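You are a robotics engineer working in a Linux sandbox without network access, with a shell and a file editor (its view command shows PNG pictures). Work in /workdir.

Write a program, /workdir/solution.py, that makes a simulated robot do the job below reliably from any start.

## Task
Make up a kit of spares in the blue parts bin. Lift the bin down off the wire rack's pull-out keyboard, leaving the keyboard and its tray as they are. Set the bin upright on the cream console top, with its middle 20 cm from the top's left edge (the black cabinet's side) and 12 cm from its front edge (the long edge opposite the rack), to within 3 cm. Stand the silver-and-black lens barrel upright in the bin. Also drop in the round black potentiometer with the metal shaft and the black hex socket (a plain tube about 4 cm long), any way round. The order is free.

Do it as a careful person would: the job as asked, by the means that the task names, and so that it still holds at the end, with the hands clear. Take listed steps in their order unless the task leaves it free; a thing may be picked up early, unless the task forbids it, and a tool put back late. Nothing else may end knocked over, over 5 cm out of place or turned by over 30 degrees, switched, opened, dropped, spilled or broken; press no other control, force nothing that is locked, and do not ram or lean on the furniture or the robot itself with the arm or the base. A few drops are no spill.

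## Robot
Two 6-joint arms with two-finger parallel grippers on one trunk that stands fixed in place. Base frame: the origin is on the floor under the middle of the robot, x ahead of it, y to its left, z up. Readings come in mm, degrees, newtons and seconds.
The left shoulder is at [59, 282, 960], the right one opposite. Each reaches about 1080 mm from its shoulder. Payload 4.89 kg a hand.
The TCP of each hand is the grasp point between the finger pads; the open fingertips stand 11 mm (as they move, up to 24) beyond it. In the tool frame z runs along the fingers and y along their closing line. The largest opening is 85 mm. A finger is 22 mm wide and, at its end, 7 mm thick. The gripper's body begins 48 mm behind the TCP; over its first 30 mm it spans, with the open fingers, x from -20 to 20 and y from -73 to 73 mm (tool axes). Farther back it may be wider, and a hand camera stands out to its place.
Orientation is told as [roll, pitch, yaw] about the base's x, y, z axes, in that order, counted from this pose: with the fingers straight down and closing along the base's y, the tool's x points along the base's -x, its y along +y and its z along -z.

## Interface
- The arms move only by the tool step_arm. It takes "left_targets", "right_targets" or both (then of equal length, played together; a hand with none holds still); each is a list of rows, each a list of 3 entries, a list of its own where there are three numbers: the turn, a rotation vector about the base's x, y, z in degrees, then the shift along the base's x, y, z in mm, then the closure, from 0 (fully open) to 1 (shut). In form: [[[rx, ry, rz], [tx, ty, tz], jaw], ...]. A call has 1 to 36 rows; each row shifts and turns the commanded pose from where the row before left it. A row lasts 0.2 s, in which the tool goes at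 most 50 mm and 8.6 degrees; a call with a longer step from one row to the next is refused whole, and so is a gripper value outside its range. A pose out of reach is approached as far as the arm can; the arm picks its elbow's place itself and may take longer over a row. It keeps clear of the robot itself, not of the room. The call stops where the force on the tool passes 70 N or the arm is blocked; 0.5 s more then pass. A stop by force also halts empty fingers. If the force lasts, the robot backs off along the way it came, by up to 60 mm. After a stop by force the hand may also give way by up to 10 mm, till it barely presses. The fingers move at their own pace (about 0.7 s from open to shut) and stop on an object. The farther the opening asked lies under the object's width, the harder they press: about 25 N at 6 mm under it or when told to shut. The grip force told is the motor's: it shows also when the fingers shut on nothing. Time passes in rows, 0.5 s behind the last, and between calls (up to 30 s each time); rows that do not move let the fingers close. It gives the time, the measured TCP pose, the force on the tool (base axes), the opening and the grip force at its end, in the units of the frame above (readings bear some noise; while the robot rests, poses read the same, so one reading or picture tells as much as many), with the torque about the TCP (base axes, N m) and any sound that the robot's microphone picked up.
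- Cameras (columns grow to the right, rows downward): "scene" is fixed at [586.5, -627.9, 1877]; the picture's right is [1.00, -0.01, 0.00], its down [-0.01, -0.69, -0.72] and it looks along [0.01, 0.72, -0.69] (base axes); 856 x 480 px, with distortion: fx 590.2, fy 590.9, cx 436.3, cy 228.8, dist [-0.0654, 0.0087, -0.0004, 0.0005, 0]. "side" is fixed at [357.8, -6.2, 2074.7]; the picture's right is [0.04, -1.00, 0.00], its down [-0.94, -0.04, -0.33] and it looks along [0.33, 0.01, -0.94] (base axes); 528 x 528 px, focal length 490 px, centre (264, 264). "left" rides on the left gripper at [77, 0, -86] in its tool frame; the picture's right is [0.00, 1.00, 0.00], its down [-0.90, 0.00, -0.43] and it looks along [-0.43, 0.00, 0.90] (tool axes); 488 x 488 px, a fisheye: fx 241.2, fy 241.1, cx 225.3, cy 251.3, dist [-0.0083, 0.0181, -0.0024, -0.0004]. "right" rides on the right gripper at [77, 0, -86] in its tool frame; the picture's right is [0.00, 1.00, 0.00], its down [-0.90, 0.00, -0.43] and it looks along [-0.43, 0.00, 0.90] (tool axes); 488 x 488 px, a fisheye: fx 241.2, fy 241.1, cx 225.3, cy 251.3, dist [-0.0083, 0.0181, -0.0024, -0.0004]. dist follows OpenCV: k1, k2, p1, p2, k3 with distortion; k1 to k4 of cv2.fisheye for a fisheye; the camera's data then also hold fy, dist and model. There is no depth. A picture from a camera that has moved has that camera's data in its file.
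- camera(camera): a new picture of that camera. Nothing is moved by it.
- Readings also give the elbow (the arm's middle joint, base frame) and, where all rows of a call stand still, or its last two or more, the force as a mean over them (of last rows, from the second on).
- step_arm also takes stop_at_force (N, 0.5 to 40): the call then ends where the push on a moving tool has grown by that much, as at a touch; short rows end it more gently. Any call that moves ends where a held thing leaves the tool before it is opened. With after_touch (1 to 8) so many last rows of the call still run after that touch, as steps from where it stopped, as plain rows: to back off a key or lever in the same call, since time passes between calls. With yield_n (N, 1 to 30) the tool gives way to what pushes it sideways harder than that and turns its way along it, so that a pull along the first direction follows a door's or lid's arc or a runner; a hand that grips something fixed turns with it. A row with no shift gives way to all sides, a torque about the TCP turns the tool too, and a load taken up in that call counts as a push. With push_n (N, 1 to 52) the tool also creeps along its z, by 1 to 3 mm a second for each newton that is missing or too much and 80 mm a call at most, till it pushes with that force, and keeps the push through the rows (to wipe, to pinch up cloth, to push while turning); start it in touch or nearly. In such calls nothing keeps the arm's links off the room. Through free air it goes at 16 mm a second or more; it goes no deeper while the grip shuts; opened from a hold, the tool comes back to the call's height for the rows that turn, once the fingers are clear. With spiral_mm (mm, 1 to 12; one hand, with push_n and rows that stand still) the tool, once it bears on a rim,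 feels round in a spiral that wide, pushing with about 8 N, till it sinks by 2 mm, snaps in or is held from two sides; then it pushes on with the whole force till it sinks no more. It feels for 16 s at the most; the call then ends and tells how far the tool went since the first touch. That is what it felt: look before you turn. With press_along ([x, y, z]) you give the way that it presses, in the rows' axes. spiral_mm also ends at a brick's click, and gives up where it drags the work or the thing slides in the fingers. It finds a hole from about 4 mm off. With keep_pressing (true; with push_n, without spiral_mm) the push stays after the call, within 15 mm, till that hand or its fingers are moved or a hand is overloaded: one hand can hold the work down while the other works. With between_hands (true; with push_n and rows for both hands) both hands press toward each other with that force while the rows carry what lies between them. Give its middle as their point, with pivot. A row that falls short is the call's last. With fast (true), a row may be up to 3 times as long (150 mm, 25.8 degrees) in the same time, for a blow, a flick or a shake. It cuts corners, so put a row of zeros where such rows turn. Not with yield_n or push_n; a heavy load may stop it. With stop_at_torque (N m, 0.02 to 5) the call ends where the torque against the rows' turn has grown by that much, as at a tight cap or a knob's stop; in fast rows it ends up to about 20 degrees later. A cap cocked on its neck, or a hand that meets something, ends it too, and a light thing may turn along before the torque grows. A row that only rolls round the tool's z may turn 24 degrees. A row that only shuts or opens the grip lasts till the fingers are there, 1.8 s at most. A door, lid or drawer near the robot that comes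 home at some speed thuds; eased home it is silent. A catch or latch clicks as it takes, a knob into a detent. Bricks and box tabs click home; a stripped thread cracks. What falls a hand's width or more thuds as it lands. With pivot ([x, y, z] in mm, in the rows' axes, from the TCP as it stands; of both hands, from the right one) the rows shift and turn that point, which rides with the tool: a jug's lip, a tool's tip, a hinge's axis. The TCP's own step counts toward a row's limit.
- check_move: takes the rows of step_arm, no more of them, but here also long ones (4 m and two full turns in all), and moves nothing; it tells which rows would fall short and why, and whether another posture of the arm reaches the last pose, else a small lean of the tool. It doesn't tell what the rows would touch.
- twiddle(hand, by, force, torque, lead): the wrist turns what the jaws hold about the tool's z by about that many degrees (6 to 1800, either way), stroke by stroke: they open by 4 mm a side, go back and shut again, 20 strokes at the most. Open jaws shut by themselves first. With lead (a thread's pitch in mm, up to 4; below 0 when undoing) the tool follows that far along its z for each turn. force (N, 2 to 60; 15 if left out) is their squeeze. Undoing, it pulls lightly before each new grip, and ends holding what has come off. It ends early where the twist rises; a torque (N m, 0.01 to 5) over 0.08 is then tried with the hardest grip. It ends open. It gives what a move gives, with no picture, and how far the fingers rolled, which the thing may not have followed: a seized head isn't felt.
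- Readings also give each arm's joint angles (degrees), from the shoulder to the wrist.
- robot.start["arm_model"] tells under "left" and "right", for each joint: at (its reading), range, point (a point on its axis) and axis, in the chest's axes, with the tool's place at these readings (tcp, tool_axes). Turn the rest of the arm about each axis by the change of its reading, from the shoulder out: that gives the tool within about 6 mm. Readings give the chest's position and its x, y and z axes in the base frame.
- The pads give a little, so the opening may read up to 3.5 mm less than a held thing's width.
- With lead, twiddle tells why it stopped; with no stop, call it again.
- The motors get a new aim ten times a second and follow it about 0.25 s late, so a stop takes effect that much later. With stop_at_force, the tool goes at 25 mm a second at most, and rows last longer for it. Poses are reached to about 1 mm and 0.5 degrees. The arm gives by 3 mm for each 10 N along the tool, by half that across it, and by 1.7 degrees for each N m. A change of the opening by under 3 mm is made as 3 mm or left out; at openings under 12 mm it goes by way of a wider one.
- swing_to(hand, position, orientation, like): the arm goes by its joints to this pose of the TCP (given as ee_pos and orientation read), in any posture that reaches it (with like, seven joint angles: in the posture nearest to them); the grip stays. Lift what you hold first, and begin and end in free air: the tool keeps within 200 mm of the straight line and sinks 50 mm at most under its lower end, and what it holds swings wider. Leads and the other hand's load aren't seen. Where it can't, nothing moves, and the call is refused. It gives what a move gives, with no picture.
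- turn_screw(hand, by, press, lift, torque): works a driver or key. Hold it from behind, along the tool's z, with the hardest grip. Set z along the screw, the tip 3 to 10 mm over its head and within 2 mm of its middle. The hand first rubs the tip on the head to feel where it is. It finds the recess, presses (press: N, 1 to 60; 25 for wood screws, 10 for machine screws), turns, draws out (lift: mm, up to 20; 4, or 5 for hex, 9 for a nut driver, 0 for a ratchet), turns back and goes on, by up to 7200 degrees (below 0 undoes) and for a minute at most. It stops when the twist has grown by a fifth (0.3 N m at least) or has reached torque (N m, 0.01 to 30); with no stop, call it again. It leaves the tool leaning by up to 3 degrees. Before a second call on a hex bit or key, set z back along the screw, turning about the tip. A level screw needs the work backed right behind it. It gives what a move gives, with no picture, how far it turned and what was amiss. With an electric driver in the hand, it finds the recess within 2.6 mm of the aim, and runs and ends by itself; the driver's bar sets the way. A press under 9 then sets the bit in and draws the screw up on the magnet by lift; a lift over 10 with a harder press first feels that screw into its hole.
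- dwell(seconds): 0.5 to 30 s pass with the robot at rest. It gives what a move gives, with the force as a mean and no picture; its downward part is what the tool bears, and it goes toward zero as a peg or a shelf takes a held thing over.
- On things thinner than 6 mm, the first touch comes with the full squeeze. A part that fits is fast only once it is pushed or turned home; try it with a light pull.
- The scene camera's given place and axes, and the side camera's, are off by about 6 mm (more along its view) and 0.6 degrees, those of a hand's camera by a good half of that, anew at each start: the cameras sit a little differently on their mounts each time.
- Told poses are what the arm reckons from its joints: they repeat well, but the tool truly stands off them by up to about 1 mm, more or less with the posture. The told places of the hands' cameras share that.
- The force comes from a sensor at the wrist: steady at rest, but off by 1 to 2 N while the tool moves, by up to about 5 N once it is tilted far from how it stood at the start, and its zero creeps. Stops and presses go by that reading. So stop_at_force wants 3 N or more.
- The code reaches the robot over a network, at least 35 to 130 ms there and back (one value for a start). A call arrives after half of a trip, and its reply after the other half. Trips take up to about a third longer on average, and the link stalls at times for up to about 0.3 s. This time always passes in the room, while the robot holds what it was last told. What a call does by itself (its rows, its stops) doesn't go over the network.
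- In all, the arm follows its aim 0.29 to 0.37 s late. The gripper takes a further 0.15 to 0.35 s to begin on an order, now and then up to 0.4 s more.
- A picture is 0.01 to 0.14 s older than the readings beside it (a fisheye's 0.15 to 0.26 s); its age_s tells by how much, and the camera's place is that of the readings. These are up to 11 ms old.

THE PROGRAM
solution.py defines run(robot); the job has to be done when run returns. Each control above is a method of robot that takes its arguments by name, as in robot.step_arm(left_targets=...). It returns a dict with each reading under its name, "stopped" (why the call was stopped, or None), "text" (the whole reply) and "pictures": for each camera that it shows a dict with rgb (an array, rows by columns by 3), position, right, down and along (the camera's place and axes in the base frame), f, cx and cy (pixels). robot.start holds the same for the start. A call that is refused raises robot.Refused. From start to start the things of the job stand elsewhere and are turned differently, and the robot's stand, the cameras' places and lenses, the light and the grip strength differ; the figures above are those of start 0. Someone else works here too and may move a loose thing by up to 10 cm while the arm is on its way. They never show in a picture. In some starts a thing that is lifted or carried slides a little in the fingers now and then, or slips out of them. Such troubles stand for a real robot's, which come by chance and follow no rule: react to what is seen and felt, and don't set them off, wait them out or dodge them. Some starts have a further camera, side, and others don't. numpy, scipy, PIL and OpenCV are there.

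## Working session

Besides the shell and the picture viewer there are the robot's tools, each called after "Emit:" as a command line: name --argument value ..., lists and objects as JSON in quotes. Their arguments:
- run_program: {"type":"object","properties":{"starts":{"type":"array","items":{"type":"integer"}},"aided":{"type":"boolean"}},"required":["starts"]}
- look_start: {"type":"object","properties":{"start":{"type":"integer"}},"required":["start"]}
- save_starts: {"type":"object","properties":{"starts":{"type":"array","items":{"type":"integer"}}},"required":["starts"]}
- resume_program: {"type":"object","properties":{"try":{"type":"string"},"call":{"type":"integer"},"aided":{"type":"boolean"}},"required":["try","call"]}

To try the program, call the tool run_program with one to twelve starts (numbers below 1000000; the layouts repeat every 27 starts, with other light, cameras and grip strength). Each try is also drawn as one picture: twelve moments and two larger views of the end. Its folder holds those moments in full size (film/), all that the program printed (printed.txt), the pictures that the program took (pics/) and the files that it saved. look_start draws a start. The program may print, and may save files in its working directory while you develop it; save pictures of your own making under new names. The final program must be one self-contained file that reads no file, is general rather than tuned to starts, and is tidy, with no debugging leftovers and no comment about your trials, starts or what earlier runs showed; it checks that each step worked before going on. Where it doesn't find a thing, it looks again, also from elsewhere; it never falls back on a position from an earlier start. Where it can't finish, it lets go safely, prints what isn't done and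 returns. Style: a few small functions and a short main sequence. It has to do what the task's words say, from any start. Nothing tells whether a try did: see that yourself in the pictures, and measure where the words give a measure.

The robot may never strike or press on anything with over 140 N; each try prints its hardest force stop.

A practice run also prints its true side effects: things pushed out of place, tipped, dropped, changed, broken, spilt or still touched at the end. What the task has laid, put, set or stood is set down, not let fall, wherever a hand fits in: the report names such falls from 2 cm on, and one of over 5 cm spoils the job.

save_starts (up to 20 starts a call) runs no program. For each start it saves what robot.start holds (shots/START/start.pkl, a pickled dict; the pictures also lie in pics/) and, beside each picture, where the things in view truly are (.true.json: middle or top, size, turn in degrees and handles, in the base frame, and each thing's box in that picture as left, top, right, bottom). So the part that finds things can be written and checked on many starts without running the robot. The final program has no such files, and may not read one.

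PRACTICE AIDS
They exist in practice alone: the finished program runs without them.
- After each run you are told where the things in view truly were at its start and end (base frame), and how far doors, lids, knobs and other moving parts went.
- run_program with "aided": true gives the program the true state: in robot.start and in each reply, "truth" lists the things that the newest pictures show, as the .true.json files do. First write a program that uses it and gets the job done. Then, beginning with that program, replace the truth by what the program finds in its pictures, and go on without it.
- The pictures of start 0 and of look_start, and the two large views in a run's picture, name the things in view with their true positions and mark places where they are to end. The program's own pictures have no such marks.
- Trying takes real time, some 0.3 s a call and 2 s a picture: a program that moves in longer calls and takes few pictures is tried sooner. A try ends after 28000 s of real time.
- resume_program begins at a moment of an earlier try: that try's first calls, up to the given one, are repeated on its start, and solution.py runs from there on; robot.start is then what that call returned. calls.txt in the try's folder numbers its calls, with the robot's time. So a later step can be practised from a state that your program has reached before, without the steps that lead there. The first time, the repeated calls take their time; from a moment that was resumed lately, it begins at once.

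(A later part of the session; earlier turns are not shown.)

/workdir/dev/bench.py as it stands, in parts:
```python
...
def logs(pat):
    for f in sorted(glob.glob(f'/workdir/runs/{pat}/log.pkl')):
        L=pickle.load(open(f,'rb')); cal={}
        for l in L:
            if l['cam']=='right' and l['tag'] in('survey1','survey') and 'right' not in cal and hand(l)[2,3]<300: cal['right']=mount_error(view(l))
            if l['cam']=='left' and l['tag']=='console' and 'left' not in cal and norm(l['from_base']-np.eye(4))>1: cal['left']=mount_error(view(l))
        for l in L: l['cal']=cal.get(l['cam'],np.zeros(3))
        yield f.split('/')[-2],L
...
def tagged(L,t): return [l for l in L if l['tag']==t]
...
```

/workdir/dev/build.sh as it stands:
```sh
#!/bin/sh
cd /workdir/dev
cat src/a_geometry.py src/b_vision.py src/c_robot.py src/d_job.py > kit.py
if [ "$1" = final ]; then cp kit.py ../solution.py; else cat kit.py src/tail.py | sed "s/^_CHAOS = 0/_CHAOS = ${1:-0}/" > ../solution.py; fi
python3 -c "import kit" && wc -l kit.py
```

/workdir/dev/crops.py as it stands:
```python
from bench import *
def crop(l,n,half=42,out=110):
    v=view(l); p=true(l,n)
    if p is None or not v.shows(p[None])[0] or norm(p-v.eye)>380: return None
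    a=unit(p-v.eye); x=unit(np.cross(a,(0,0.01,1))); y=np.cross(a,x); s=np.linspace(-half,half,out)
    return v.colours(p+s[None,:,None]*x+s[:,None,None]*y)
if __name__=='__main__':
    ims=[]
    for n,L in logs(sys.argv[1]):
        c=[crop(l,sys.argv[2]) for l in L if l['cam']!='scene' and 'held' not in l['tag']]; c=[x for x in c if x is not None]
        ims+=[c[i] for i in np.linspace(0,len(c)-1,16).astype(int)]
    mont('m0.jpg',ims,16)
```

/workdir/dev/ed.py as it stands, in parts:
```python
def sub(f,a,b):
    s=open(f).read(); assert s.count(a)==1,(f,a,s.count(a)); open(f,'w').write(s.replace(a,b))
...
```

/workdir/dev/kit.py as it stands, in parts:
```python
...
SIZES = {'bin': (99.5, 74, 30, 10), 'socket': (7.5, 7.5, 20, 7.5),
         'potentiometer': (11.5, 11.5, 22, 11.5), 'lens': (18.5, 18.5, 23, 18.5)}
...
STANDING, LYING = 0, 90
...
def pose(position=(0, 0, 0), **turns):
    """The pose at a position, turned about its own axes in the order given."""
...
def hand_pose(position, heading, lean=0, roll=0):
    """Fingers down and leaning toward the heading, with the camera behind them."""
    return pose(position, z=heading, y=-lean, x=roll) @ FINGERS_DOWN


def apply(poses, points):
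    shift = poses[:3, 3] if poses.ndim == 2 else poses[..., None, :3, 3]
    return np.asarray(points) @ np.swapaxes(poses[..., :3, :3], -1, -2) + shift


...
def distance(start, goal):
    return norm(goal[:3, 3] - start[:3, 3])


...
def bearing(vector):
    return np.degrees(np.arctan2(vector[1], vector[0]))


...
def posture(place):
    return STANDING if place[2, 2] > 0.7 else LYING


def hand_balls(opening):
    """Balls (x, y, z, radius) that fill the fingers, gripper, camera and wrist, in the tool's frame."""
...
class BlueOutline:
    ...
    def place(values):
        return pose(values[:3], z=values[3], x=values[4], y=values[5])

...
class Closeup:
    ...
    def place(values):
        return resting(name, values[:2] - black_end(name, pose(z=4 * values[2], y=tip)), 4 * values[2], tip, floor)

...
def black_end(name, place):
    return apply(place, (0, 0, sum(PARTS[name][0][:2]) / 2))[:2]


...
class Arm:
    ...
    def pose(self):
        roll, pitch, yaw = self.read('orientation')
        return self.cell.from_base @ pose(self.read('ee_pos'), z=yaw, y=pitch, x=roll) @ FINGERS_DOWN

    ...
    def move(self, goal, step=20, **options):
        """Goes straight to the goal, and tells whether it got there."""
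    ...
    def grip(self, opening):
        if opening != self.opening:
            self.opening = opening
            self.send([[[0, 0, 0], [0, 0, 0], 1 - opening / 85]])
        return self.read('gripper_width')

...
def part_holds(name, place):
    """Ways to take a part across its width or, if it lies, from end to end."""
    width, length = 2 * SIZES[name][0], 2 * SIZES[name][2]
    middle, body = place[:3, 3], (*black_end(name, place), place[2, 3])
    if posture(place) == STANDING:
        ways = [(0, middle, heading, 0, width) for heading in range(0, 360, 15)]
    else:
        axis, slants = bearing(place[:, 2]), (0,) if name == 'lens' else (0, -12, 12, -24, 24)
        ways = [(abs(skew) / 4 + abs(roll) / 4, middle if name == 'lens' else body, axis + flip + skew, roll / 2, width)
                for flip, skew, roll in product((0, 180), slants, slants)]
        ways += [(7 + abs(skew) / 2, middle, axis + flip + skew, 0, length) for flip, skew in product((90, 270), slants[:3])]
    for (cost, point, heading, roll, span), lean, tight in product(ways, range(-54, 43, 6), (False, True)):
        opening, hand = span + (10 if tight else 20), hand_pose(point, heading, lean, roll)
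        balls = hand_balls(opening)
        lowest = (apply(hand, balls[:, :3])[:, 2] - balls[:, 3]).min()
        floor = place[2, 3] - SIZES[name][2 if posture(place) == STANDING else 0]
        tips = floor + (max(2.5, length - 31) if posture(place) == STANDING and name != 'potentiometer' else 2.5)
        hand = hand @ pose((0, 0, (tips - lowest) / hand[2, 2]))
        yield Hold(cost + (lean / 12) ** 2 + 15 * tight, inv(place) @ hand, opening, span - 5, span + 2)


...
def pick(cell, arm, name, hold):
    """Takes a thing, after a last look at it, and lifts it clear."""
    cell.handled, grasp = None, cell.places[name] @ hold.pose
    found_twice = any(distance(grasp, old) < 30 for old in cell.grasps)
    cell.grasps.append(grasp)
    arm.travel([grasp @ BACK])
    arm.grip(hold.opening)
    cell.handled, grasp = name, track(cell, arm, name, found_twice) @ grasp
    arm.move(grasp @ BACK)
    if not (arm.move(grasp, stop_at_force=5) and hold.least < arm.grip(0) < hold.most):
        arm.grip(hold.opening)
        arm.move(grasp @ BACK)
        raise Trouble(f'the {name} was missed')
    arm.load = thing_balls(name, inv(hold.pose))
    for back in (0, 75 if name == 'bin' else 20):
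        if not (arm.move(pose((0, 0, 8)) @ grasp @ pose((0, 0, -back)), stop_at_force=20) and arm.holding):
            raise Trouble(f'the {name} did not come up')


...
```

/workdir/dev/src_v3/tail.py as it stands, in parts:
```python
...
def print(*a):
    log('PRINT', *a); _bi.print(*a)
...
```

```bash
cd /workdir/runs/016_start75; ls; cat out.txt | cut -c1-260; cat ../../dev/t_last.py
```

```text
calls.txt
film
film.png
log.pkl
out.txt
pics
printed.txt
solution.py
    0 top score 3.48
    8    mount [ 1.4  2.9 -0.8]
    8 top fit 0.53 [ 2.7 -7.4]
   17    mount [ 0.3  2.5 -5. ]
   17 top fit 0.54 [ 2.  -5.9]
   17 console err [-0.   0.7] -0.01 yaw -45.0
   40 survey 1 bin [400. 364. 347.] e4 soc [539. 233.   8.]L e2 pot [574. 269.  12.]L e2 len [463.  20.  23.]S e1 ring:0.45 soc90:0.53 soc0:0.02 pot90:0.51 pot0:0.17 cpu 16
   40 plan bin right cost 11.0 op 36 head -270 z [0.0, 0.64, -0.77] room 13 goal [200. 120.  30.] room 34 cpu 17
   55    track bin [ 0.1 -0.3  0.1] err [-0.3 -3.8  1.3]
   60    shut w 2.7 at [301. 361. 363.] F [0.6, -1.8, -0.8]
   65    way 16 [302, 314, 428] [212, 194, 428] [102, 70, 244] [102, 120, 124]
   83    lowered to 5.4 w 2.7
  104 survey 2 bin [200. 122.  30.] e1 soc [539. 234.   8.]L e2 pot [574. 270.  12.]L e2 len [463.  20.  23.]S e1 ring:0.47 soc90:0.54 soc0:0.02 pot90:0.53 pot0:0.2 cpu 36
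  104 plan socket right cost 8.2 op 35.0 head -258 z [-0.06, 0.3, -0.95] room 13 goal [240. 152.  12.] room 18 cpu 40
  124    score 0.59
  124    track socket [-0.3 -0.5  0. ] err [ 0.7 -1.8  0.5]
  129    shut w 16.0 at [540. 227.  28.] F [0.6, -1.1, 0.2]
  132    way 16 [542, 220, 54] [542, 220, 54] [327, 207, 109] [237, 147, 109]
  139    CHAOS drop socket [314. 198. 109.]
  140 PRINT Looking again: the right arm stopped short: None.
  161 survey 3 bin [200. 122.  29.] e1 soc [361. 189.   8.]L e2 pot [574. 270.  12.]L e1 len [464.  20.  23.]S e2 ring:0.46 soc90:0.64 soc0:0.07 pot90:0.49 pot0:0.17 cpu 54
  161 plan socket right cost 2.2 op 35.0 head -205 z [-0.28, 0.13, -0.95] room 10 goal [260. 152.  12.] room 10 cpu 58
  179    score 0.63
  179    track socket [0.3 0.1 0. ] err [ 1.4 -1.1  0.5]
  183    stop right [368. 186.  30.] w 35.4 F [-0.1, -0.7, -0.8]  
  184    shut w 16.0 at [368. 186.  30.] F [-0.2, -0.8, -0.2]
  187    way 16 [373, 184, 55] [373, 184, 55] [345, 148, 109] [255, 148, 109]
  204    lowered to 2.6 w 16.0
  226 survey 4 bin [200. 122.  30.] e1 soc [264. 154.  12.]L e2 pot [574. 270.  12.]L e2 len [463.  20.  23.]S e1 ring:0.47 soc90:0.68 soc0:0.01 pot90:0.48 pot0:0.17 cpu 71
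  226 plan potentiometer right cost 11.2 op 43.0 head -219 z [-0.13, 0.34, -0.93] room 9 goal [220. 122.  16.] room 11 cpu 74
  244    score 0.46
  244    track potentiometer [ 0.3 -0.4  0. ] err [ 1.7 -1.7  0.5]
  251    shut w 23.1 at [587. 259.  31.] F [0.0, -0.9, 2.0]
  254    way 16 [590, 251, 57] [590, 251, 57] [313, 166, 113] [223, 106, 113]
  261    CHAOS drop potentiometer [299. 157. 112.]
  262 PRINT Looking again: the right arm stopped short: None.
  281 survey 5 bin [200. 122.  30.] e1 soc [264. 154.  12.]L e3 pot [435. 272.  12.]L e1 len [463.  20.  23.]S e1 ring:0.45 soc90:0.68 soc0:0.03 pot90:0.36 pot0:0.08 cpu 89
  281 plan potentiometer right cost 13.2 op 64 head 56 z [0.28, 0.41, -0.87] room 9 goal [220. 122.  16.] room 10 cpu 92
  301    score 0.36
  301    track potentiometer [-0.5  0.1  0. ] err [-0.5 -1.1  0.5]
  305    stop right [429. 264.  30.] w 64.3 F [0.8, -0.6, 0.5]  
  307 PRINT Looking again: the potentiometer was missed.
  326 survey 6 bin [200. 122.  30.] e1 soc [264. 154.  12.]L e3 pot [436. 273.  12.]L e1 len [464.  20.  23.]S e2 ring:0.45 soc90:0.68 soc0:0.03 pot90:0.37 pot0:0.08 cpu 106
  326 plan potentiometer right cost 8.2 op 43.0 head -219 z [-0.13, 0.34, -0.93] room 6 goal [220. 122.  16.] room 16 cpu 110
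  345    score 0.35
  345    track potentiometer [0.6 0.1 0. ] err [ 0.9 -0.8  0.5]
  349    stop right [448. 258.  38.] w 43.2 F [0.7, -0.7, 0.2]  
  350 PRINT Looking again: the potentiometer was missed.
  374 survey 7 bin [200. 122.  30.] e1 soc [264. 154.  12.]L e3 pot [436. 273.  12.]L e1 len [463.  20.  23.]S e1 ring:0.46 soc90:0.67 soc0:0.03 pot90:0.38 pot0:0.08 cpu 122
  374 plan lens right cost 0.0 op 57.0 head 75 z [0.0, 0.0, -1.0] room 24 goal [160. 122.  27.] room 12 cpu 124
  390    score 0.44
  390    track lens [-0.5  0.5  0. ] err [-0.8 -0.9  0. ]
  396    shut w 36.4 at [462.  20.  35.] F [0.1, -0.8, -0.4]
  398    way 16 [463, 21, 63] [463, 81, 63] [330, 122, 117] [160, 122, 117]
  404    CHAOS drop lens [463.  51.  63.]
  406 PRINT Looking again: the right arm stopped short: None.
  427 survey 8 bin [200. 122.  30.] e1 soc [264. 153.  12.]L e3 pot [435. 274.  12.]L e1 len [531.  51.  18.]L e2 ring:0.23 len90:0.64 soc90:0.64 soc0:0.06 pot90:0.39 pot0:0.1 cpu 146
  427 plan lens NONE
  427 plan lens right cost 0.0 op 57.0 head 41 z [0.0, 0.0, -1.0] room 11 goal [400. 100.  18.] room 11 cpu 161
  461    score 0.69
  461    track lens [-0.1  0.6  0. ] err [ 1.5  0.3 -0.5]
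  467    shut w 36.4 at [532.  51.  24.] F [-0.2, 0.9, 3.1]
  470 PRINT Looking again: the lens did not come up.
  476    TRUTH moved lens [533.3  54.6  18. ] by 5
  492 survey 9 bin [200. 122.  30.] e1 soc [264. 153.  12.]L e3 pot [436. 273.  12.]L e1 len [535.  54.  18.]L e2 ring:0.23 len90:0.6 soc90:0.68 soc0:0.02 pot90:0.37 pot0:0.09 cpu 178
  492 plan lens NONE
  492 plan lens right cost 0.0 op 57.0 head 40 z [0.0, 0.0, -1.0] room 11 goal [400. 100.  18.] room 11 cpu 190
  523    score 0.53
  523    track lens [-0.6  0.6  0. ] err [ 1.2 -0.3  0.5]
  530    shut w 36.7 at [535.  55.  24.] F [-0.2, 1.1, 4.9]
  533    way 16 [535, 54, 50] [535, 54, 50] [400, 100, 100] [400, 100, 100]
  545    lowered to 1.4 w 36.7
  570 survey 10 bin [200. 122.  30.] e1 soc [264. 153.  12.]L e3 pot [436. 274.  12.]L e1 len [402.  98.  18.]L e3 ring:0.22 len90:0.58 soc90:0.68 soc0:0.03 pot90:0.37 pot0:0.08 cpu 207
  570 plan potentiometer right cost 14.2 op 43.0 head -244 z [0.03, 0.37, -0.93] room 9 goal [220. 122.  16.] room 15 cpu 210
  592    score 0.38
  592    track potentiometer [ 0.1 -0.8  0. ] err [-0.  -0.9  0.5]
  596    stop right [444. 257.  38.] w 43.2 F [1.1, -0.5, 0.9]  
  598 PRINT Looking again: the potentiometer was missed.
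  619 survey 11 bin [200. 122.  30.] e1 soc [264. 153.  12.]L e3 pot [436. 274.  12.]L e1 len [401.  98.  18.]L e3 ring:0.22 len90:0.58 soc90:0.67 soc0:0.03 pot90:0.38 pot0:0.1 cpu 228
  619 plan potentiometer right cost 11.2 op 43.0 head -52 z [-0.04, 0.36, -0.93] room 10 goal [240.  92.  16.] room 9 cpu 232
  647    score 0.45
  647    track potentiometer [0.5 0.4 0. ] err [0.2 0.2 0.5]
  651    stop right [446. 258.  37.] w 43.2 F [0.3, -0.6, 1.8]  
  652 PRINT Looking again: the potentiometer was missed.
  676 survey 12 bin [200. 122.  30.] e1 soc [264. 154.  12.]L e3 pot [435. 273.  12.]L e1 len [401.  98.  18.]L e3 ring:0.23 len90:0.59 soc90:0.67 soc0:0.04 pot90:0.38 pot0:0.08 cpu 252
  676 plan potentiometer right cost 14.2 op 43.0 head -245 z [0.04, 0.36, -0.93] room 6 goal [220. 122.  16.] room 15 cpu 256
  702    score 0.38
  702    track potentiometer [ 0.2 -0.5  0. ] err [-0.3 -0.9  0.5]
  706    stop right [443. 257.  37.] w 43.2 F [1.0, -0.2, 0.5]  
  708 PRINT Looking again: the potentiometer was missed.
  729 survey 13 bin [200. 122.  30.] e1 soc [265. 154.  12.]L e4 pot [436. 273.  12.]L e1 len [402.  98.  18.]L e3 ring:0.23 len90:0.58 soc90:0.67 soc0:0.03 pot90:0.38 pot0:0.1 cpu 277
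  729 plan lens right cost 12.2 op 57.0 head -210 z [-0.58, 0.33, -0.74] room 10 goal [160. 122.  27.] room 5 cpu 291
  764    score -0.03
  764 PRINT Looking again: the lens is not where it was.
  786 survey 14 bin [200. 122.  30.] e1 soc [264. 153.  12.]L e3 pot [436. 273.  12.]L e1 len [401.  98.  18.]L e3 ring:0.22 len90:0.58 soc90:0.68 soc0:0.03 pot90:0.4 pot0:0.09 cpu 311
  786 plan lens right cost 12.2 op 57.0 head -212 z [-0.57, 0.35, -0.74] room 9 goal [160. 122.  27.] room 5 cpu 325
  820    score -0.03
  820    track lens [0. 0. 0.] err [ 1.2 -2.7 -0.5]
  826    shut w 36.4 at [405.  95.  24.] F [-1.5, -0.8, 3.6]
  828    way 16 [416, 88, 46] [416, 88, 46] [334, 122, 109] [164, 122, 109]
  850    lowered to 3.0 w 36.4
  875 survey 15 bin [200. 122.  30.] e1 soc [264. 153.  12.]L e3 pot [435. 273.  12.]L e1 len [158. 120.  27.]S e3 ring:0.53 soc90:0.67 soc0:0.03 pot90:0.39 pot0:0.08 cpu 338
  890 PRINT Not seen in place: the potentiometer.
from crops import *
ims=[]
for a in sys.argv[1:]:
    pat,tag,part=a.split(':'); n,L=next(logs(pat)); g=tagged(L,tag)
    for l in g: l['truth']=g[-1]['truth']
    c=[x for x in (crop(l,part,half=55) for l in g) if x is not None]; print(a,true(g[-1],part),len(c)); ims+=(c+[c[0]*0]*10)[:10]
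mont('m0.jpg',[cv2.resize(i,None,fx=1.5,fy=1.5) for i in ims],10)
```

```bash
cd /workdir/dev; python3 t_last.py 016_start75:survey6:potentiometer 016_start75:survey11:potentiometer 016_start75:track_potentiometer:potentiometer; python3 -c "
from PIL import Image; print(Image.open('/workdir/v/m0.jpg').size)"
```

```text
016_start75:survey6:potentiometer [435.8 273.8  11. ] 3
016_start75:survey11:potentiometer [435.8 273.8  11. ] 3
016_start75:track_potentiometer:potentiometer [435.8 273.8  11. ] 5
(1650, 495)
```

View /workdir/v/m0.jpg

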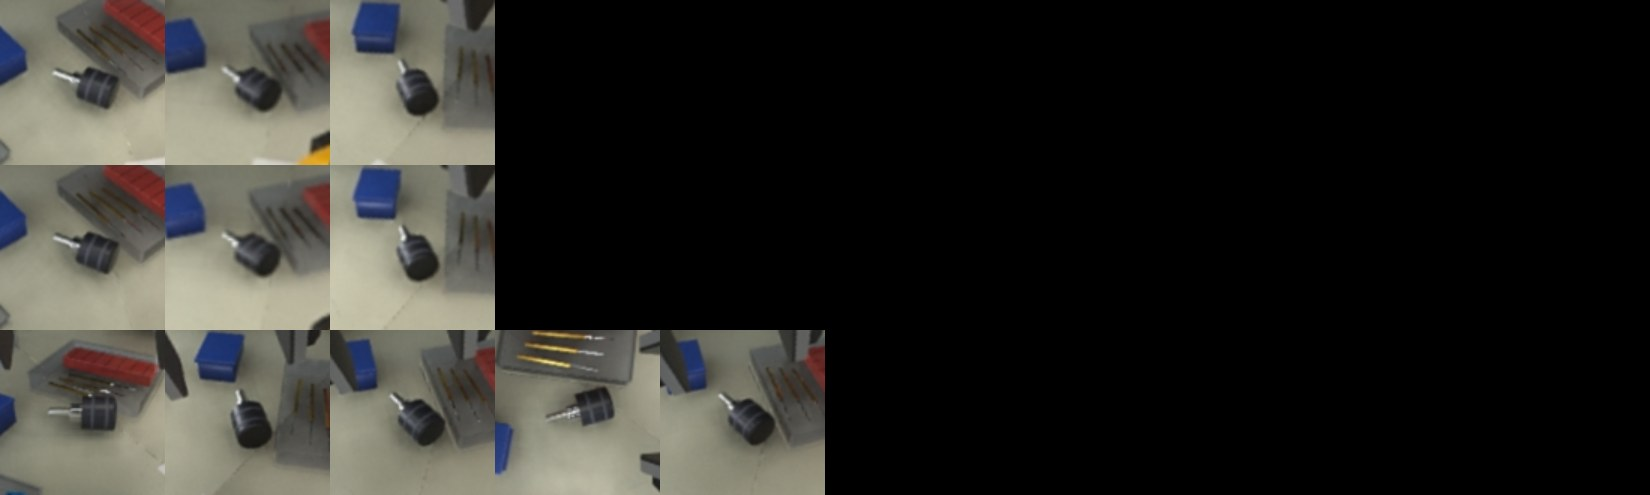

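```bash
cd /workdir/runs/016_start75; head -5 calls.txt; awk '{print}' calls.txt | grep -nE " (25[5-9]|26[0-4]|46[0-9]|47[0-8])\.[0-9]" | cut -c1-250; grep -hE "missed|did not|short|not where" ../01[0-6]_start*/out.txt | sed 's/^ *[0-9]* //' | sort | uniq -c
```

```text
1 0.2 s camera
2 0.3 s camera
3 0.4 s camera
4 5.2 s step_arm
5 8.2 s step_arm
121:121 258.6 s step_arm
122:122 259.6 s step_arm
123:123 260.9 s step_arm
124:124 262.4 s step_arm
125:125 264.6 s step_arm
211:211 460.0 s step_arm
212:212 461.3 s step_arm
213:213 461.4 s camera
214:214 465.2 s step_arm
215:215 467.0 s step_arm
216:216 468.0 s step_arm
217:217 470.4 s step_arm
218:218 473.5 s step_arm
219:219 474.4 s step_arm
220:220 476.3 s step_arm
221:221 476.4 s camera
      1 PRINT Looking again: the lens did not come up.
      1 PRINT Looking again: the lens did not get to its place.
     11 PRINT Looking again: the lens is not where it was.
      1 PRINT Looking again: the lens was missed.
      1 PRINT Looking again: the potentiometer did not come up.
      2 PRINT Looking again: the potentiometer did not get to its place.
      9 PRINT Looking again: the potentiometer is not where it was.
     10 PRINT Looking again: the potentiometer was missed.
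     41 PRINT Looking again: the right arm stopped short: None.
      1 PRINT Looking again: the right arm stopped short: stopped in row 12 (right hand): the held thing left the tool; the commanded pose is now the measured one.
      1 PRINT Looking again: the right arm stopped short: stopped in row 6 (right hand): the held thing left the tool; the commanded pose is now the measured one.
      1 PRINT Looking again: the right arm stopped short: stopped in row 9 (right hand): the held thing left the tool; the commanded pose is now the measured one.
      1 PRINT Looking again: the socket is not where it was.
```

```bash
cd /workdir/dev; cat crops.py | head -40; python3 - <<'E'
from crops import *
n,L=next(logs('016_start75'))
g=tagged(L,'track_lens')
ims=[]
for l in g[1:3]:
    im=cv2.imdecode(l['pic']['png'],1) if 'png' in l['pic'] else l['pic']['rgb']
    ims.append(im)
    print(l['state']['time'], l['state']['right_joint angles'], l['state']['right_elbow'])
cv2.imwrite('/workdir/v/m0.jpg',np.hstack(ims)[...,::-1])
E
```

```text
from bench import *
def crop(l,n,half=42,out=110):
    v=view(l); p=true(l,n)
    if p is None or not v.shows(p[None])[0] or norm(p-v.eye)>380: return None
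    a=unit(p-v.eye); x=unit(np.cross(a,(0,0.01,1))); y=np.cross(a,x); s=np.linspace(-half,half,out)
    return v.colours(p+s[None,:,None]*x+s[:,None,None]*y)
if __name__=='__main__':
    ims=[]
    for n,L in logs(sys.argv[1]):
        c=[crop(l,sys.argv[2]) for l in L if l['cam']!='scene' and 'held' not in l['tag']]; c=[x for x in c if x is not None]
        ims+=[c[i] for i in np.linspace(0,len(c)-1,16).astype(int)]
    mont('m0.jpg',ims,16)
461.3 [11.4, 22.0, 0.0, 81.9, 103.5, 90.1, 15.3] [214.9, -382.0, 1354.2]
523.4 [11.1, 22.4, 0.0, 81.5, 103.9, 89.9, 15.9] [218.1, -381.8, 1352.9]
```

View /workdir/v/m0.jpg

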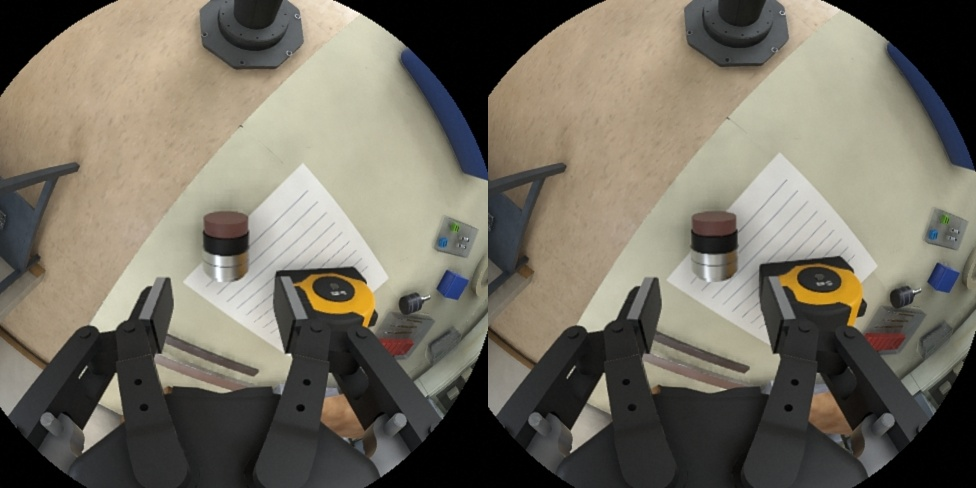

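```bash
cd /workdir/runs; for d in 01[0-6]_start*; do [ -f $d/out.txt ] && awk -v d=$d '/plan potentiometer right|plan potentiometer left/{p=$0} /shut w/{if(p){print d, substr(p,25,75), "|", $3,$4, $(NF-2),$(NF-1),$NF; p=""}} /plan (lens|socket|bin)/{p=""}' $d/out.txt; done | cut -c1-170
```

```text
010_start53  right cost 10.0 op 43.0 head -31 z [-0.27, 0.36, -0.89] room 10 goal [204. | w 23.1 [0.9, 1.3, 2.3]
010_start54  right cost 10.0 op 43.0 head -210 z [-0.27, 0.36, -0.89] room 11 goal [202 | w 23.2 [-0.2, 0.3, -1.3]
010_start55  right cost 10.0 op 43.0 head -211 z [-0.27, 0.36, -0.89] room 11 goal [200 | w 23.6 [0.8, -0.5, -0.4]
010_start56  right cost 11.2 op 43.0 head -220 z [-0.12, 0.35, -0.93] room 9 goal [238. | w 23.2 [1.4, -0.7, 1.1]
010_start57  right cost 13.0 op 43.0 head -219 z [-0.21, 0.4, -0.89] room 11 goal [240. | w 22.8 [0.5, 0.1, 1.3]
010_start58  right cost 10.0 op 43.0 head -28 z [-0.28, 0.35, -0.89] room 12 goal [197. | w 23.2 [-1.2, -1.5, 0.5]
011_start59  right cost 10.0 op 43.0 head -209 z [-0.28, 0.35, -0.89] room 10 goal [202 | w 23.3 [1.0, -0.3, -0.5]
011_start60  right cost 10.0 op 43.0 head -209 z [-0.28, 0.35, -0.89] room 10 goal [260 | w 23.2 [0.4, -0.2, -0.1]
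011_start61  right cost 10.0 op 43.0 head -210 z [-0.27, 0.36, -0.89] room 11 goal [240 | w 23.3 [0.0, 1.7, 1.1]
011_start61  right cost 0.0 op 43.0 head 40 z [0.0, 0.0, -1.0] room 13 goal [240. 119.  | w 22.6 [-1.2, 0.7, 4.2]
011_start62  right cost 10.0 op 43.0 head -30 z [-0.27, 0.36, -0.89] room 13 goal [240. | w 23.1 [0.8, -1.6, -0.1]
011_start62  right cost 2.2 op 43.0 head 60 z [0.15, 0.27, -0.95] room 10 goal [220.  9 | w 22.8 [0.4, -0.1, 0.4]
013_start67  right cost 10.0 op 43.0 head -211 z [-0.27, 0.36, -0.89] room 11 goal [199 | w 23.1 [-1.1, -0.9, 1.3]
013_start67  right cost 5.2 op 43.0 head -59 z [-0.16, 0.26, -0.95] room 9 goal [259.   | w 22.8 [-0.5, -0.2, 1.1]
013_start68  right cost 10.0 op 43.0 head -220 z [-0.26, 0.33, -0.91] room 10 goal [201 | w 22.7 [-1.1, 0.4, 0.8]
013_start68  right cost 16.0 op 43.0 head -235 z [-0.1, 0.44, -0.89] room 1 goal [201.  | w 22.7 [-0.9, 0.7, 1.8]
013_start69  right cost 10.0 op 43.0 head -210 z [-0.27, 0.36, -0.89] room 10 goal [224 | w 23.2 [1.2, -1.0, 0.1]
013_start69  right cost 1.0 op 43.0 head 45 z [0.15, 0.15, -0.98] room 7 goal [224.  89 | w 22.7 [0.2, -0.1, 0.2]
013_start69  right cost 0.2 op 43.0 head -236 z [-0.06, 0.09, -0.99] room 10 goal [223. | w 22.7 [0.2, -0.8, 0.4]
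013_start69  right cost 13.2 op 64 head -233 z [-0.06, 0.08, -0.99] room 7 goal [223. 1 | w 25.9 [2.4, 0.0, 13.2]
013_start69  right cost 3.0 op 43.0 head -50 z [0.0, -0.0, -1.0] room -1 goal [400. 100 | w 25.7 [-0.9, -1.0, 5.6]
013_start69  right cost 0.0 op 43.0 head -46 z [0.0, -0.0, -1.0] room -1 goal [400. 100 | w 25.7 [1.8, 0.4, 5.6]
013_start70  right cost 10.0 op 43.0 head -25 z [-0.3, 0.33, -0.89] room 8 goal [202.   | w 22.8 [-1.8, -0.4, 1.6]
013_start70  right cost 0.0 op 43.0 head 17 z [0.0, 0.0, -1.0] room 13 goal [242.  91.  | w 22.4 [0.0, 0.6, 1.3]
015_start69  right cost 0.2 op 43.0 head 45 z [0.07, 0.07, -0.99] room 3 goal [223. 118 | w 22.4 [0.2, -0.3, 1.2]
016_start71  right cost 18.2 op 43.0 head -236 z [-0.15, 0.51, -0.85] room 5 goal [200. | w 30.4 [-0.2, 0.2, -2.5]
016_start71  right cost 11.2 op 43.0 head -41 z [-0.11, 0.35, -0.93] room 8 goal [240.  | w 23.2 [0.5, 0.0, -1.1]
016_start71  right cost 6.2 op 43.0 head -176 z [0.09, 0.21, -0.97] room 10 goal [240.  | w 23.2 [0.2, 0.1, -1.0]
016_start72  right cost 10.0 op 43.0 head -28 z [-0.28, 0.35, -0.89] room 10 goal [201. | w 23.2 [0.6, -1.2, -0.2]
016_start73  right cost 10.0 op 43.0 head -210 z [-0.27, 0.36, -0.89] room 11 goal [220 | w 23.1 [2.2, -1.5, 1.0]
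016_start73  right cost 13.0 op 43.0 head -219 z [-0.21, 0.4, -0.89] room 8 goal [220.  | w 22.9 [1.1, -2.2, 1.2]
016_start74  right cost 11.2 op 43.0 head -220 z [-0.12, 0.35, -0.93] room 8 goal [243. | w 22.8 [0.1, 0.0, 0.9]
016_start74  right cost 7.0 op 43.0 head -54 z [-0.17, 0.38, -0.91] room 11 goal [243.  | w 22.8 [0.0, -0.5, 0.3]
016_start75  right cost 11.2 op 43.0 head -219 z [-0.13, 0.34, -0.93] room 9 goal [220. | w 23.1 [0.0, -0.9, 2.0]
016_start76  right cost 11.2 op 43.0 head -220 z [-0.12, 0.35, -0.93] room 8 goal [259. | w 23.1 [0.0, -0.1, 0.1]
016_start76  right cost 11.2 op 43.0 head -51 z [-0.05, 0.36, -0.93] room 10 goal [239. | w 22.9 [0.7, 0.9, 0.7]
```

```bash
cd /workdir/dev; cat ed.py mk.sh; python3 - <<'E'
from ed import *
sub(D,"""    middle, body = place[:3, 3], (*black_end(name, place), place[2, 3])
    if posture(place) == STANDING:
        ways = [(0, middle, heading, 0, width) for heading in range(0, 360, 15)]
    else:
        axis, slants = bearing(place[:, 2]), (0,) if name == 'lens' else (0, -12, 12, -24, 24)
        ways = [(abs(skew) / 4 + abs(roll) / 4, middle if name == 'lens' else body, axis + flip + skew, roll / 2, width)
                for flip, skew, roll in product((0, 180), slants, slants)]
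        ways += [(7 + abs(skew) / 2, middle, axis + flip + skew, 0, length) for flip, skew in product((90, 270), slants[:3])]
    for (cost, point, heading, roll, span), lean, tight in product(ways, range(-54, 43, 6), (False, True)):
        opening, hand = span + (10 if tight else 20), hand_pose(point, heading, lean, roll)
        balls = hand_balls(opening)
        lowest = (apply(hand, balls[:, :3])[:, 2] - balls[:, 3]).min()
        floor = place[2, 3] - SIZES[name][2 if posture(place) == STANDING else 0]
        tips = floor + (max(2.5, length - 31) if posture(place) == STANDING and name != 'potentiometer' else 2.5)
        hand = hand @ pose((0, 0, (tips - lowest) / hand[2, 2]))
""","""    middle, axis = place[:3, 3], bearing(place[:, 2])
    if posture(place) == STANDING:
        tips = middle[2] - length / 2 + (2 if name == 'potentiometer' else length - 31)
        ways = [(0, middle, heading, 0, width) for heading in range(0, 360, 15)]
    else:
        tips = middle[2] - min(width / 2 - 2, 14)
        body = middle if name == 'lens' else (*black_end(name, place), middle[2])
        skews, rolls = ((0,), (0,)) if name == 'lens' else ((0, -12, 12), (0, -6, 6, -12, 12))
        ways = [(abs(skew) / 4 + abs(roll) / 2, body, axis + flip + skew, roll, width)
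                for flip, skew, roll in product((0, 180), skews, rolls)]
        ways += [(7 + abs(skew) / 2, middle, axis + flip + skew, 0, length) for flip, skew in product((90, 270), skews)]
    for (cost, point, heading, roll, span), lean, tight in product(ways, range(-54, 43, 6), (False, True)):
        opening, hand = span + (10 if tight else 20), hand_pose(point, heading, lean, roll)
        balls = np.vstack([hand_balls(opening), hand_balls(span)])
        lowest = (apply(hand, balls[:, :3])[:, 2] - balls[:, 3]).min()
        hand = hand @ pose((0, 0, (tips - lowest) / hand[2, 2]))
""")
sub(D,"""    if not (arm.move(grasp, stop_at_force=5) and hold.least < arm.grip(0) < hold.most):
""","""    if not arm.move(grasp, stop_at_force=5):
        arm.move(grasp, 4, stop_at_force=5)
    if not (distance(arm.pose, grasp) < 11 and hold.least < arm.grip(0) < hold.most):
""")
E
./build.sh; time ./mk.sh 2>&1 | tail -40
```

```text
def sub(f,a,b):
    s=open(f).read(); assert s.count(a)==1,(f,a,s.count(a)); open(f,'w').write(s.replace(a,b))
A,B,C,D,T=('/workdir/dev/src/'+x for x in('a_geometry.py','b_vision.py','c_robot.py','d_job.py','tail.py'))
#!/bin/sh
# compact mock table over all layouts
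export OMP_NUM_THREADS=1
(python3 mock.py A $(seq 0 13) > /tmp/mockA 2>&1 &  python3 mock.py A $(seq 14 26) > /tmp/mockB 2>&1; wait)
cat /tmp/mockA /tmp/mockB | python3 -c "
import sys,re
for blk in sys.stdin.read().split('calls'):
    n=re.findall(r'^ (\d+) [rl]',blk,re.M)
    if n: print(n[0], ' '.join(sorted(set(x for x in re.findall(r' ([rl]\d+)(?= [rl]\d|   )',blk) if x!='r0'))),'|',' | '.join(re.sub(r'op\d+ ','',x) for x in re.findall(r'((?:bin|soc|pot|len) [rl] .*?) \[',blk)),*re.findall(r'TROUBLE.*|IKFAIL|Trace.*|\w+Error.*',blk))
"
961 kit.py
0 l0 r32 r76 | bin l c6 h0 tilt30 r6 | soc r c7 h-248 tilt13 r10 | pot r c11 h-221 tilt22 r9 | len r c0 h15 tilt6 r10
1 l0 r32 | bin l c5 h0 tilt25 r6 | soc r c7 h-248 tilt13 r10 | pot r c11 h-221 tilt22 r9 | len r c1 h90 tilt12 r6
2 l0 | bin r c10 h90 tilt34 r12 | soc r c7 h-248 tilt13 r10 | pot r c11 h-221 tilt22 r9 | len r c0 h75 tilt0 r27
3 l0 | bin r c10 h90 tilt34 r12 | soc r c7 h-248 tilt13 r10 | pot r c11 h-221 tilt22 r9 | len r c6 h90 tilt30 r24
4 l0 | bin r c5 h90 tilt10 r11 | soc r c7 h-248 tilt13 r10 | pot r c11 h-221 tilt22 r9 | len r c2 h90 tilt18 r5
5 l0 r32 | bin l c7 h90 tilt20 r11 | soc r c7 h-248 tilt13 r10 | pot r c11 h-221 tilt22 r9 | len r c6 h-255 tilt30 r19
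6 l0 r32 | bin l c7 h90 tilt20 r11 | soc r c7 h-248 tilt13 r10 | pot r c11 h-221 tilt22 r9 | len r c1 h90 tilt12 r6
7 l0 r32 | bin l c5 h0 tilt25 r6 | soc r c7 h-248 tilt13 r10 | pot r c11 h-221 tilt22 r9 | len r c0 h75 tilt0 r14
8 l0 r76 | bin l c8 h90 tilt24 r11 | soc r c7 h-248 tilt13 r10 | pot r c11 h-221 tilt22 r9 | len r c0 h-240 tilt6 r12
9 l0 | bin r c10 h90 tilt34 r12 | soc r c7 h-248 tilt13 r10 | pot r c11 h-221 tilt22 r9 | len r c0 h75 tilt0 r27
10 l0 r76 | bin l c7 h0 tilt35 r6 | soc r c7 h-248 tilt13 r10 | pot r c11 h-221 tilt22 r9 | len r c0 h30 tilt6 r11
11 l0 r32 | bin l c7 h90 tilt20 r11 | soc r c7 h-248 tilt13 r10 | pot r c11 h-221 tilt22 r9 | len r c0 h75 tilt6 r11
12 l0 | bin r c5 h90 tilt10 r11 | soc r c7 h-248 tilt13 r10 | pot r c11 h-221 tilt22 r9 | len r c0 h90 tilt0 r24
13 l0 | bin r c10 h90 tilt34 r12 | soc r c7 h-248 tilt13 r10 | pot r c11 h-221 tilt22 r9 | len r c0 h75 tilt6 r27
14 l0 r76 | bin l c5 h0 tilt25 r6 | soc r c7 h-248 tilt13 r10 | pot r c11 h-221 tilt22 r9 | len r c0 h75 tilt0 r15
15 l0 r32 r76 | bin l c6 h0 tilt30 r6 | soc r c7 h-248 tilt13 r10 | pot r c11 h-221 tilt22 r9 | len r c4 h90 tilt24 r16
16 l0 r32 r76 | bin l c6 h0 tilt30 r6 | soc r c7 h-248 tilt13 r10 | pot r c11 h-221 tilt22 r9 | len r c2 h90 tilt18 r6
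17 l0 r32 | bin l c5 h0 tilt25 r6 | soc r c7 h-248 tilt13 r10 | pot r c11 h-221 tilt22 r9 | len r c0 h75 tilt0 r27
18 l0 r32 | bin l c5 h0 tilt25 r6 | soc r c7 h-248 tilt13 r10 | pot r c11 h-221 tilt22 r9 | len r c0 h75 tilt0 r27
19 l0 | bin r c10 h90 tilt34 r12 | soc r c7 h-248 tilt13 r10 | pot r c11 h-221 tilt22 r9 | len r c0 h60 tilt0 r27
20 l0 r76 | bin l c7 h0 tilt35 r6 | soc r c7 h-248 tilt13 r10 | pot r c11 h-221 tilt22 r9 | len r c6 h90 tilt30 r25
21 l0 r32 | bin l c7 h90 tilt20 r11 | soc r c7 h-248 tilt13 r10 | pot r c11 h-221 tilt22 r9 | len r c0 h75 tilt6 r27
22 l0 | bin r c10 h90 tilt34 r12 | soc r c7 h-248 tilt13 r10 | pot r c11 h-221 tilt22 r9 | len r c0 h75 tilt0 r17
23 l0 | bin r c10 h90 tilt34 r12 | soc r c7 h-248 tilt13 r10 | pot r c11 h-221 tilt22 r9 | len r c4 h90 tilt24 r10
24 l0 r32 | bin l c5 h0 tilt25 r6 | soc r c7 h-248 tilt13 r10 | pot r c11 h-221 tilt22 r9 | len l c0 h0 tilt0 r15
25 l0 r76 | bin l c5 h0 tilt25 r6 | soc r c7 h-248 tilt13 r10 | pot r c11 h-221 tilt22 r9 | len r c0 h75 tilt0 r27
26 l0 r76 | bin l c8 h90 tilt24 r11 | soc r c7 h-248 tilt13 r10 | pot r c11 h-221 tilt22 r9 | len l c0 h0 tilt0 r21
real	5m20.517s
user	10m22.521s
sys	0m1.151s
```

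Emit:
resume_program --try "016_start75" --call 128 --aided true

```text
start 75: the program ran to its end; ended at 429 s after 82 calls; force stops 0; side effects: none; picture: runs/017_start75/film.png
truly, at the start (base frame, mm): parts bin top [790.0, 153.0, 1240.0], turned -45.0 degrees; console top top [580.0, 85.0, 920.0], turned -45.0 degrees; focus lens middle [590.0, -136.0, 943.0], turned -121.0 degrees; ten turn potentiometer middle [844.0, -37.0, 931.0], turned -70.0 degrees; hex socket middle [794.0, -38.0, 927.0], turned 80.0 degrees; tape measure middle [712.0, -80.0, 958.0], turned -45.0 degrees; record sheet middle [707.0, -96.0, 920.0], its own corners [[598.0, -95.0, 920.0], [697.0, -205.0, 920.0], [816.0, -98.0, 920.0], [717.0, 12.0, 921.0]], 100% lying open; gauge bar middle [797.0, -200.0, 922.0], turned -125.0 degrees
truly, at the end (base frame, mm): parts bin top [469.0, 128.0, 924.0], turned -45.0 degrees; console top top [580.0, 85.0, 920.0], turned -45.0 degrees; focus lens middle [445.0, 151.0, 947.0], turned -63.0 degrees; ten turn potentiometer middle [488.0, 115.0, 936.0], turned -68.0 degrees; hex socket middle [535.0, 106.0, 931.0], turned -5.0 degrees; right cabinet door middle [484.0, 800.0, 1331.0], turned to 0.0 degrees (shut 0.0, open 96.0); tray keyboard escape key middle [718.0, 331.0, 1237.0], slid to -0.0 (shut 0.0, open 3.0); monitor menu button middle [772.0, 408.0, 1372.0], slid to -0.0 (shut 0.0, open 2.0); monitor minus button middle [789.0, 391.0, 1372.0], slid to -0.0 (shut 0.0, open 2.0); cabinet handle middle [340.0, 893.0, 1266.0], turned to -0.0 degrees (shut 0.0, open 80.0); monitor plus button middle [807.0, 373.0, 1372.0], slid to -0.0 (shut 0.0, open 2.0)
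truly, parts that move: tray keyboard space key slides from 0 (shut) to 3 (open) mm: -0 at the start, -0 to -0 on the way, -0 at the end; fuse case lid turns from 0 (shut) to 160 (open) degrees: -0 at the start, -0 to -0 on the way, -0 at the end; keyboard tray slides from 0 (shut) to 200 (open) mm: 200 at the start, 200 to 200 on the way, 200 at the end; tray keyboard escape key slides from 0 (shut) to 3 (open) mm: -0 at the start, -0 to -0 on the way, -0 at the end; tip box lid turns from 0 (shut) to 150 (open) degrees: -0 at the start, -0 to -0 on the way, -0 at the end; right cabinet door turns from 0 (shut) to 96 (open) degrees: 0 at the start, 0 to 0 on the way, 0 at the end; monitor menu button slides from 0 (shut) to 2 (open) mm: -0 at the start, -0 to -0 on the way, -0 at the end; monitor minus button slides from 0 (shut) to 2 (open) mm: -0 at the start, -0 to -0 on the way, -0 at the end
The kit is made up.
```

```bash
cd /workdir/runs/017_start75; cut -c1-220 out.txt
```

```text
  269 top score 2.32
  279    mount [ 1.9  2.9 -0.7]
  279 top fit 0.54 [1.5 0.5]
  287    mount [ 0.6  1.8 -5.4]
  287 top fit 0.52 [0.3 1.6]
  287 console err [0.2 1. ] -0.06 yaw -45.0
  303 survey 1 bin [200. 122.  30.] e1 soc [265. 153.  12.]L e4 pot [437. 273.  12.]L e1 len [464.  20.  23.]S e1 ring:0.44 pot90:0.37 pot0:0.09 soc90:0.67 soc0:0.04 cpu 12
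  303 plan potentiometer right cost 13.2 op 64 head 55 z [0.28, 0.41, -0.87] room 10 goal [220. 122.  16.] room 9 cpu 14
  318    score 0.37
  318    track potentiometer [-0.5 -0.2  0. ] err [ 0.6 -0.7  0.5]
  322    stop right [430. 264.  30.] w 64.3 F [0.3, -0.8, 1.2]  
  324    shut w 44.5 at [430. 263.  30.] F [1.2, -0.9, 2.2]
  326    way 16 [426, 258, 51] [426, 258, 51] [308, 174, 107] [218, 114, 107]
  336    lowered to 4.8 w 44.5
  357 survey 2 bin [200. 122.  30.] e1 soc [264. 153.  12.]L e3 pot [223. 124.  16.]L e2 len [466.  21.  23.]S e2 ring:0.46 pot90:0.58 pot0:0.3 soc90:0.65 soc0:0.14 cpu 25
  357 plan lens right cost 0.0 op 57.0 head 75 z [0.0, 0.0, -1.0] room 27 goal [160. 122.  27.] room 12 cpu 26
  371    score 0.44
  371    track lens [-1.5  0.   0. ] err [ 1.  -0.3  0. ]
  378    shut w 36.4 at [465.  21.  39.] F [0.3, 0.0, 0.1]
  380    way 16 [465, 21, 66] [465, 81, 66] [330, 122, 120] [160, 122, 120]
  394    lowered to 23.1 w 36.4
  402    TRUTH moved socket [253.7 153.8  11. ] by 8
  402    TRUTH moved potentiometer [214. 127.  16.] by 7
  402    TRUTH moved bin [191.4 122.7  30. ] by 8
  416 survey 3 bin [192. 122.  30.] e1 soc [256. 153.  12.]L e3 pot [214. 125.  16.]L e2 len [159. 120.  27.]S e2 ring:0.5 pot90:0.53 pot0:0.23 soc90:0.59 soc0:0.11 cpu 37
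  429 PRINT The kit is made up.
```

```bash
cd /workdir/runs/017_start75; ls film; tail -32 calls.txt | head -14; grep -h "lowered to" ../01[0-6]_start*/out.txt | awk '{print $4, $6}' | sort -n | awk '{printf "%s/%s ", $1, $2}'; echo; grep -h "TRUTH moved bin" ../01[0-6]_start*/out.txt
```

```text
00_0s.png
01_17s.png
02_38s.png
03_65s.png
04_89s.png
05_122s.png
06_153s.png
07_198s.png
08_259s.png
09_303s.png
10_378s.png
11_429s.png
179 357.4 s camera
180 369.4 s step_arm
181 370.9 s step_arm
182 371.0 s camera
183 371.9 s step_arm
184 375.6 s step_arm
185 377.5 s step_arm
186 378.5 s step_arm
187 380.0 s step_arm
188 382.1 s step_arm
189 387.4 s step_arm
190 390.3 s step_arm
191 394.3 s step_arm
192 395.8 s step_arm
-10.3/0.0 -4.4/39.9 -0.6/22.9 -0.5/2.8 -0.5/22.9 -0.4/2.9 -0.4/22.9 -0.3/22.4 -0.1/14.1 -0.1/16.0 -0.1/16.0 -0.1/16.1 -0.1/2.7 -0.1/22.8 -0.1/36.5 -0.1/36.7 -0.1/36.9 0.1/22.5 0.1/36.4 0.2/13.6 0.2/14.4 0.2/15.9 0.2/2.9 0.2/36.9 0.3/2.9 0.3/22.4 0.3/22.9 0.4/15.9 0.4/16.0 0.4/2.8 0.4/22.9 0.4/23.2 0.4/36.3 0.4/36.4 0.4/36.5 0.5/22.8 0.5/36.3 0.6/15.9 0.6/2.9 0.7/13.9 0.7/2.7 0.7/2.9 0.7/22.8 1.1/14.8 1.1/2.9 1.1/23.1 1.2/2.7 1.3/22.7 1.3/46.1 1.4/36.5 1.4/36.7 1.6/2.7 1.7/2.9 1.7/36.3 2.2/2.7 2.2/22.4 2.2/3.0 2.2/36.5 2.4/36.5 2.6/16.0 2.7/3.0 2.8/14.1 2.9/36.5 3.0/36.4 3.2/46.0 3.6/2.8 3.7/2.9 3.8/36.3 4.1/22.6 5.4/2.7 5.4/2.8 6.2/36.1 8.2/2.7 9.0/2.7 13.0/25.7 14.9/2.7 20.4/36.4 
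  297    TRUTH moved bin [164.9  27.8  30. ] by 98
  502    TRUTH moved bin [248.9  81.   30. ] by 60
  556    TRUTH moved bin [247.5  75.3  30. ] by 6
  610    TRUTH moved bin [248.9  69.7  30. ] by 6
```

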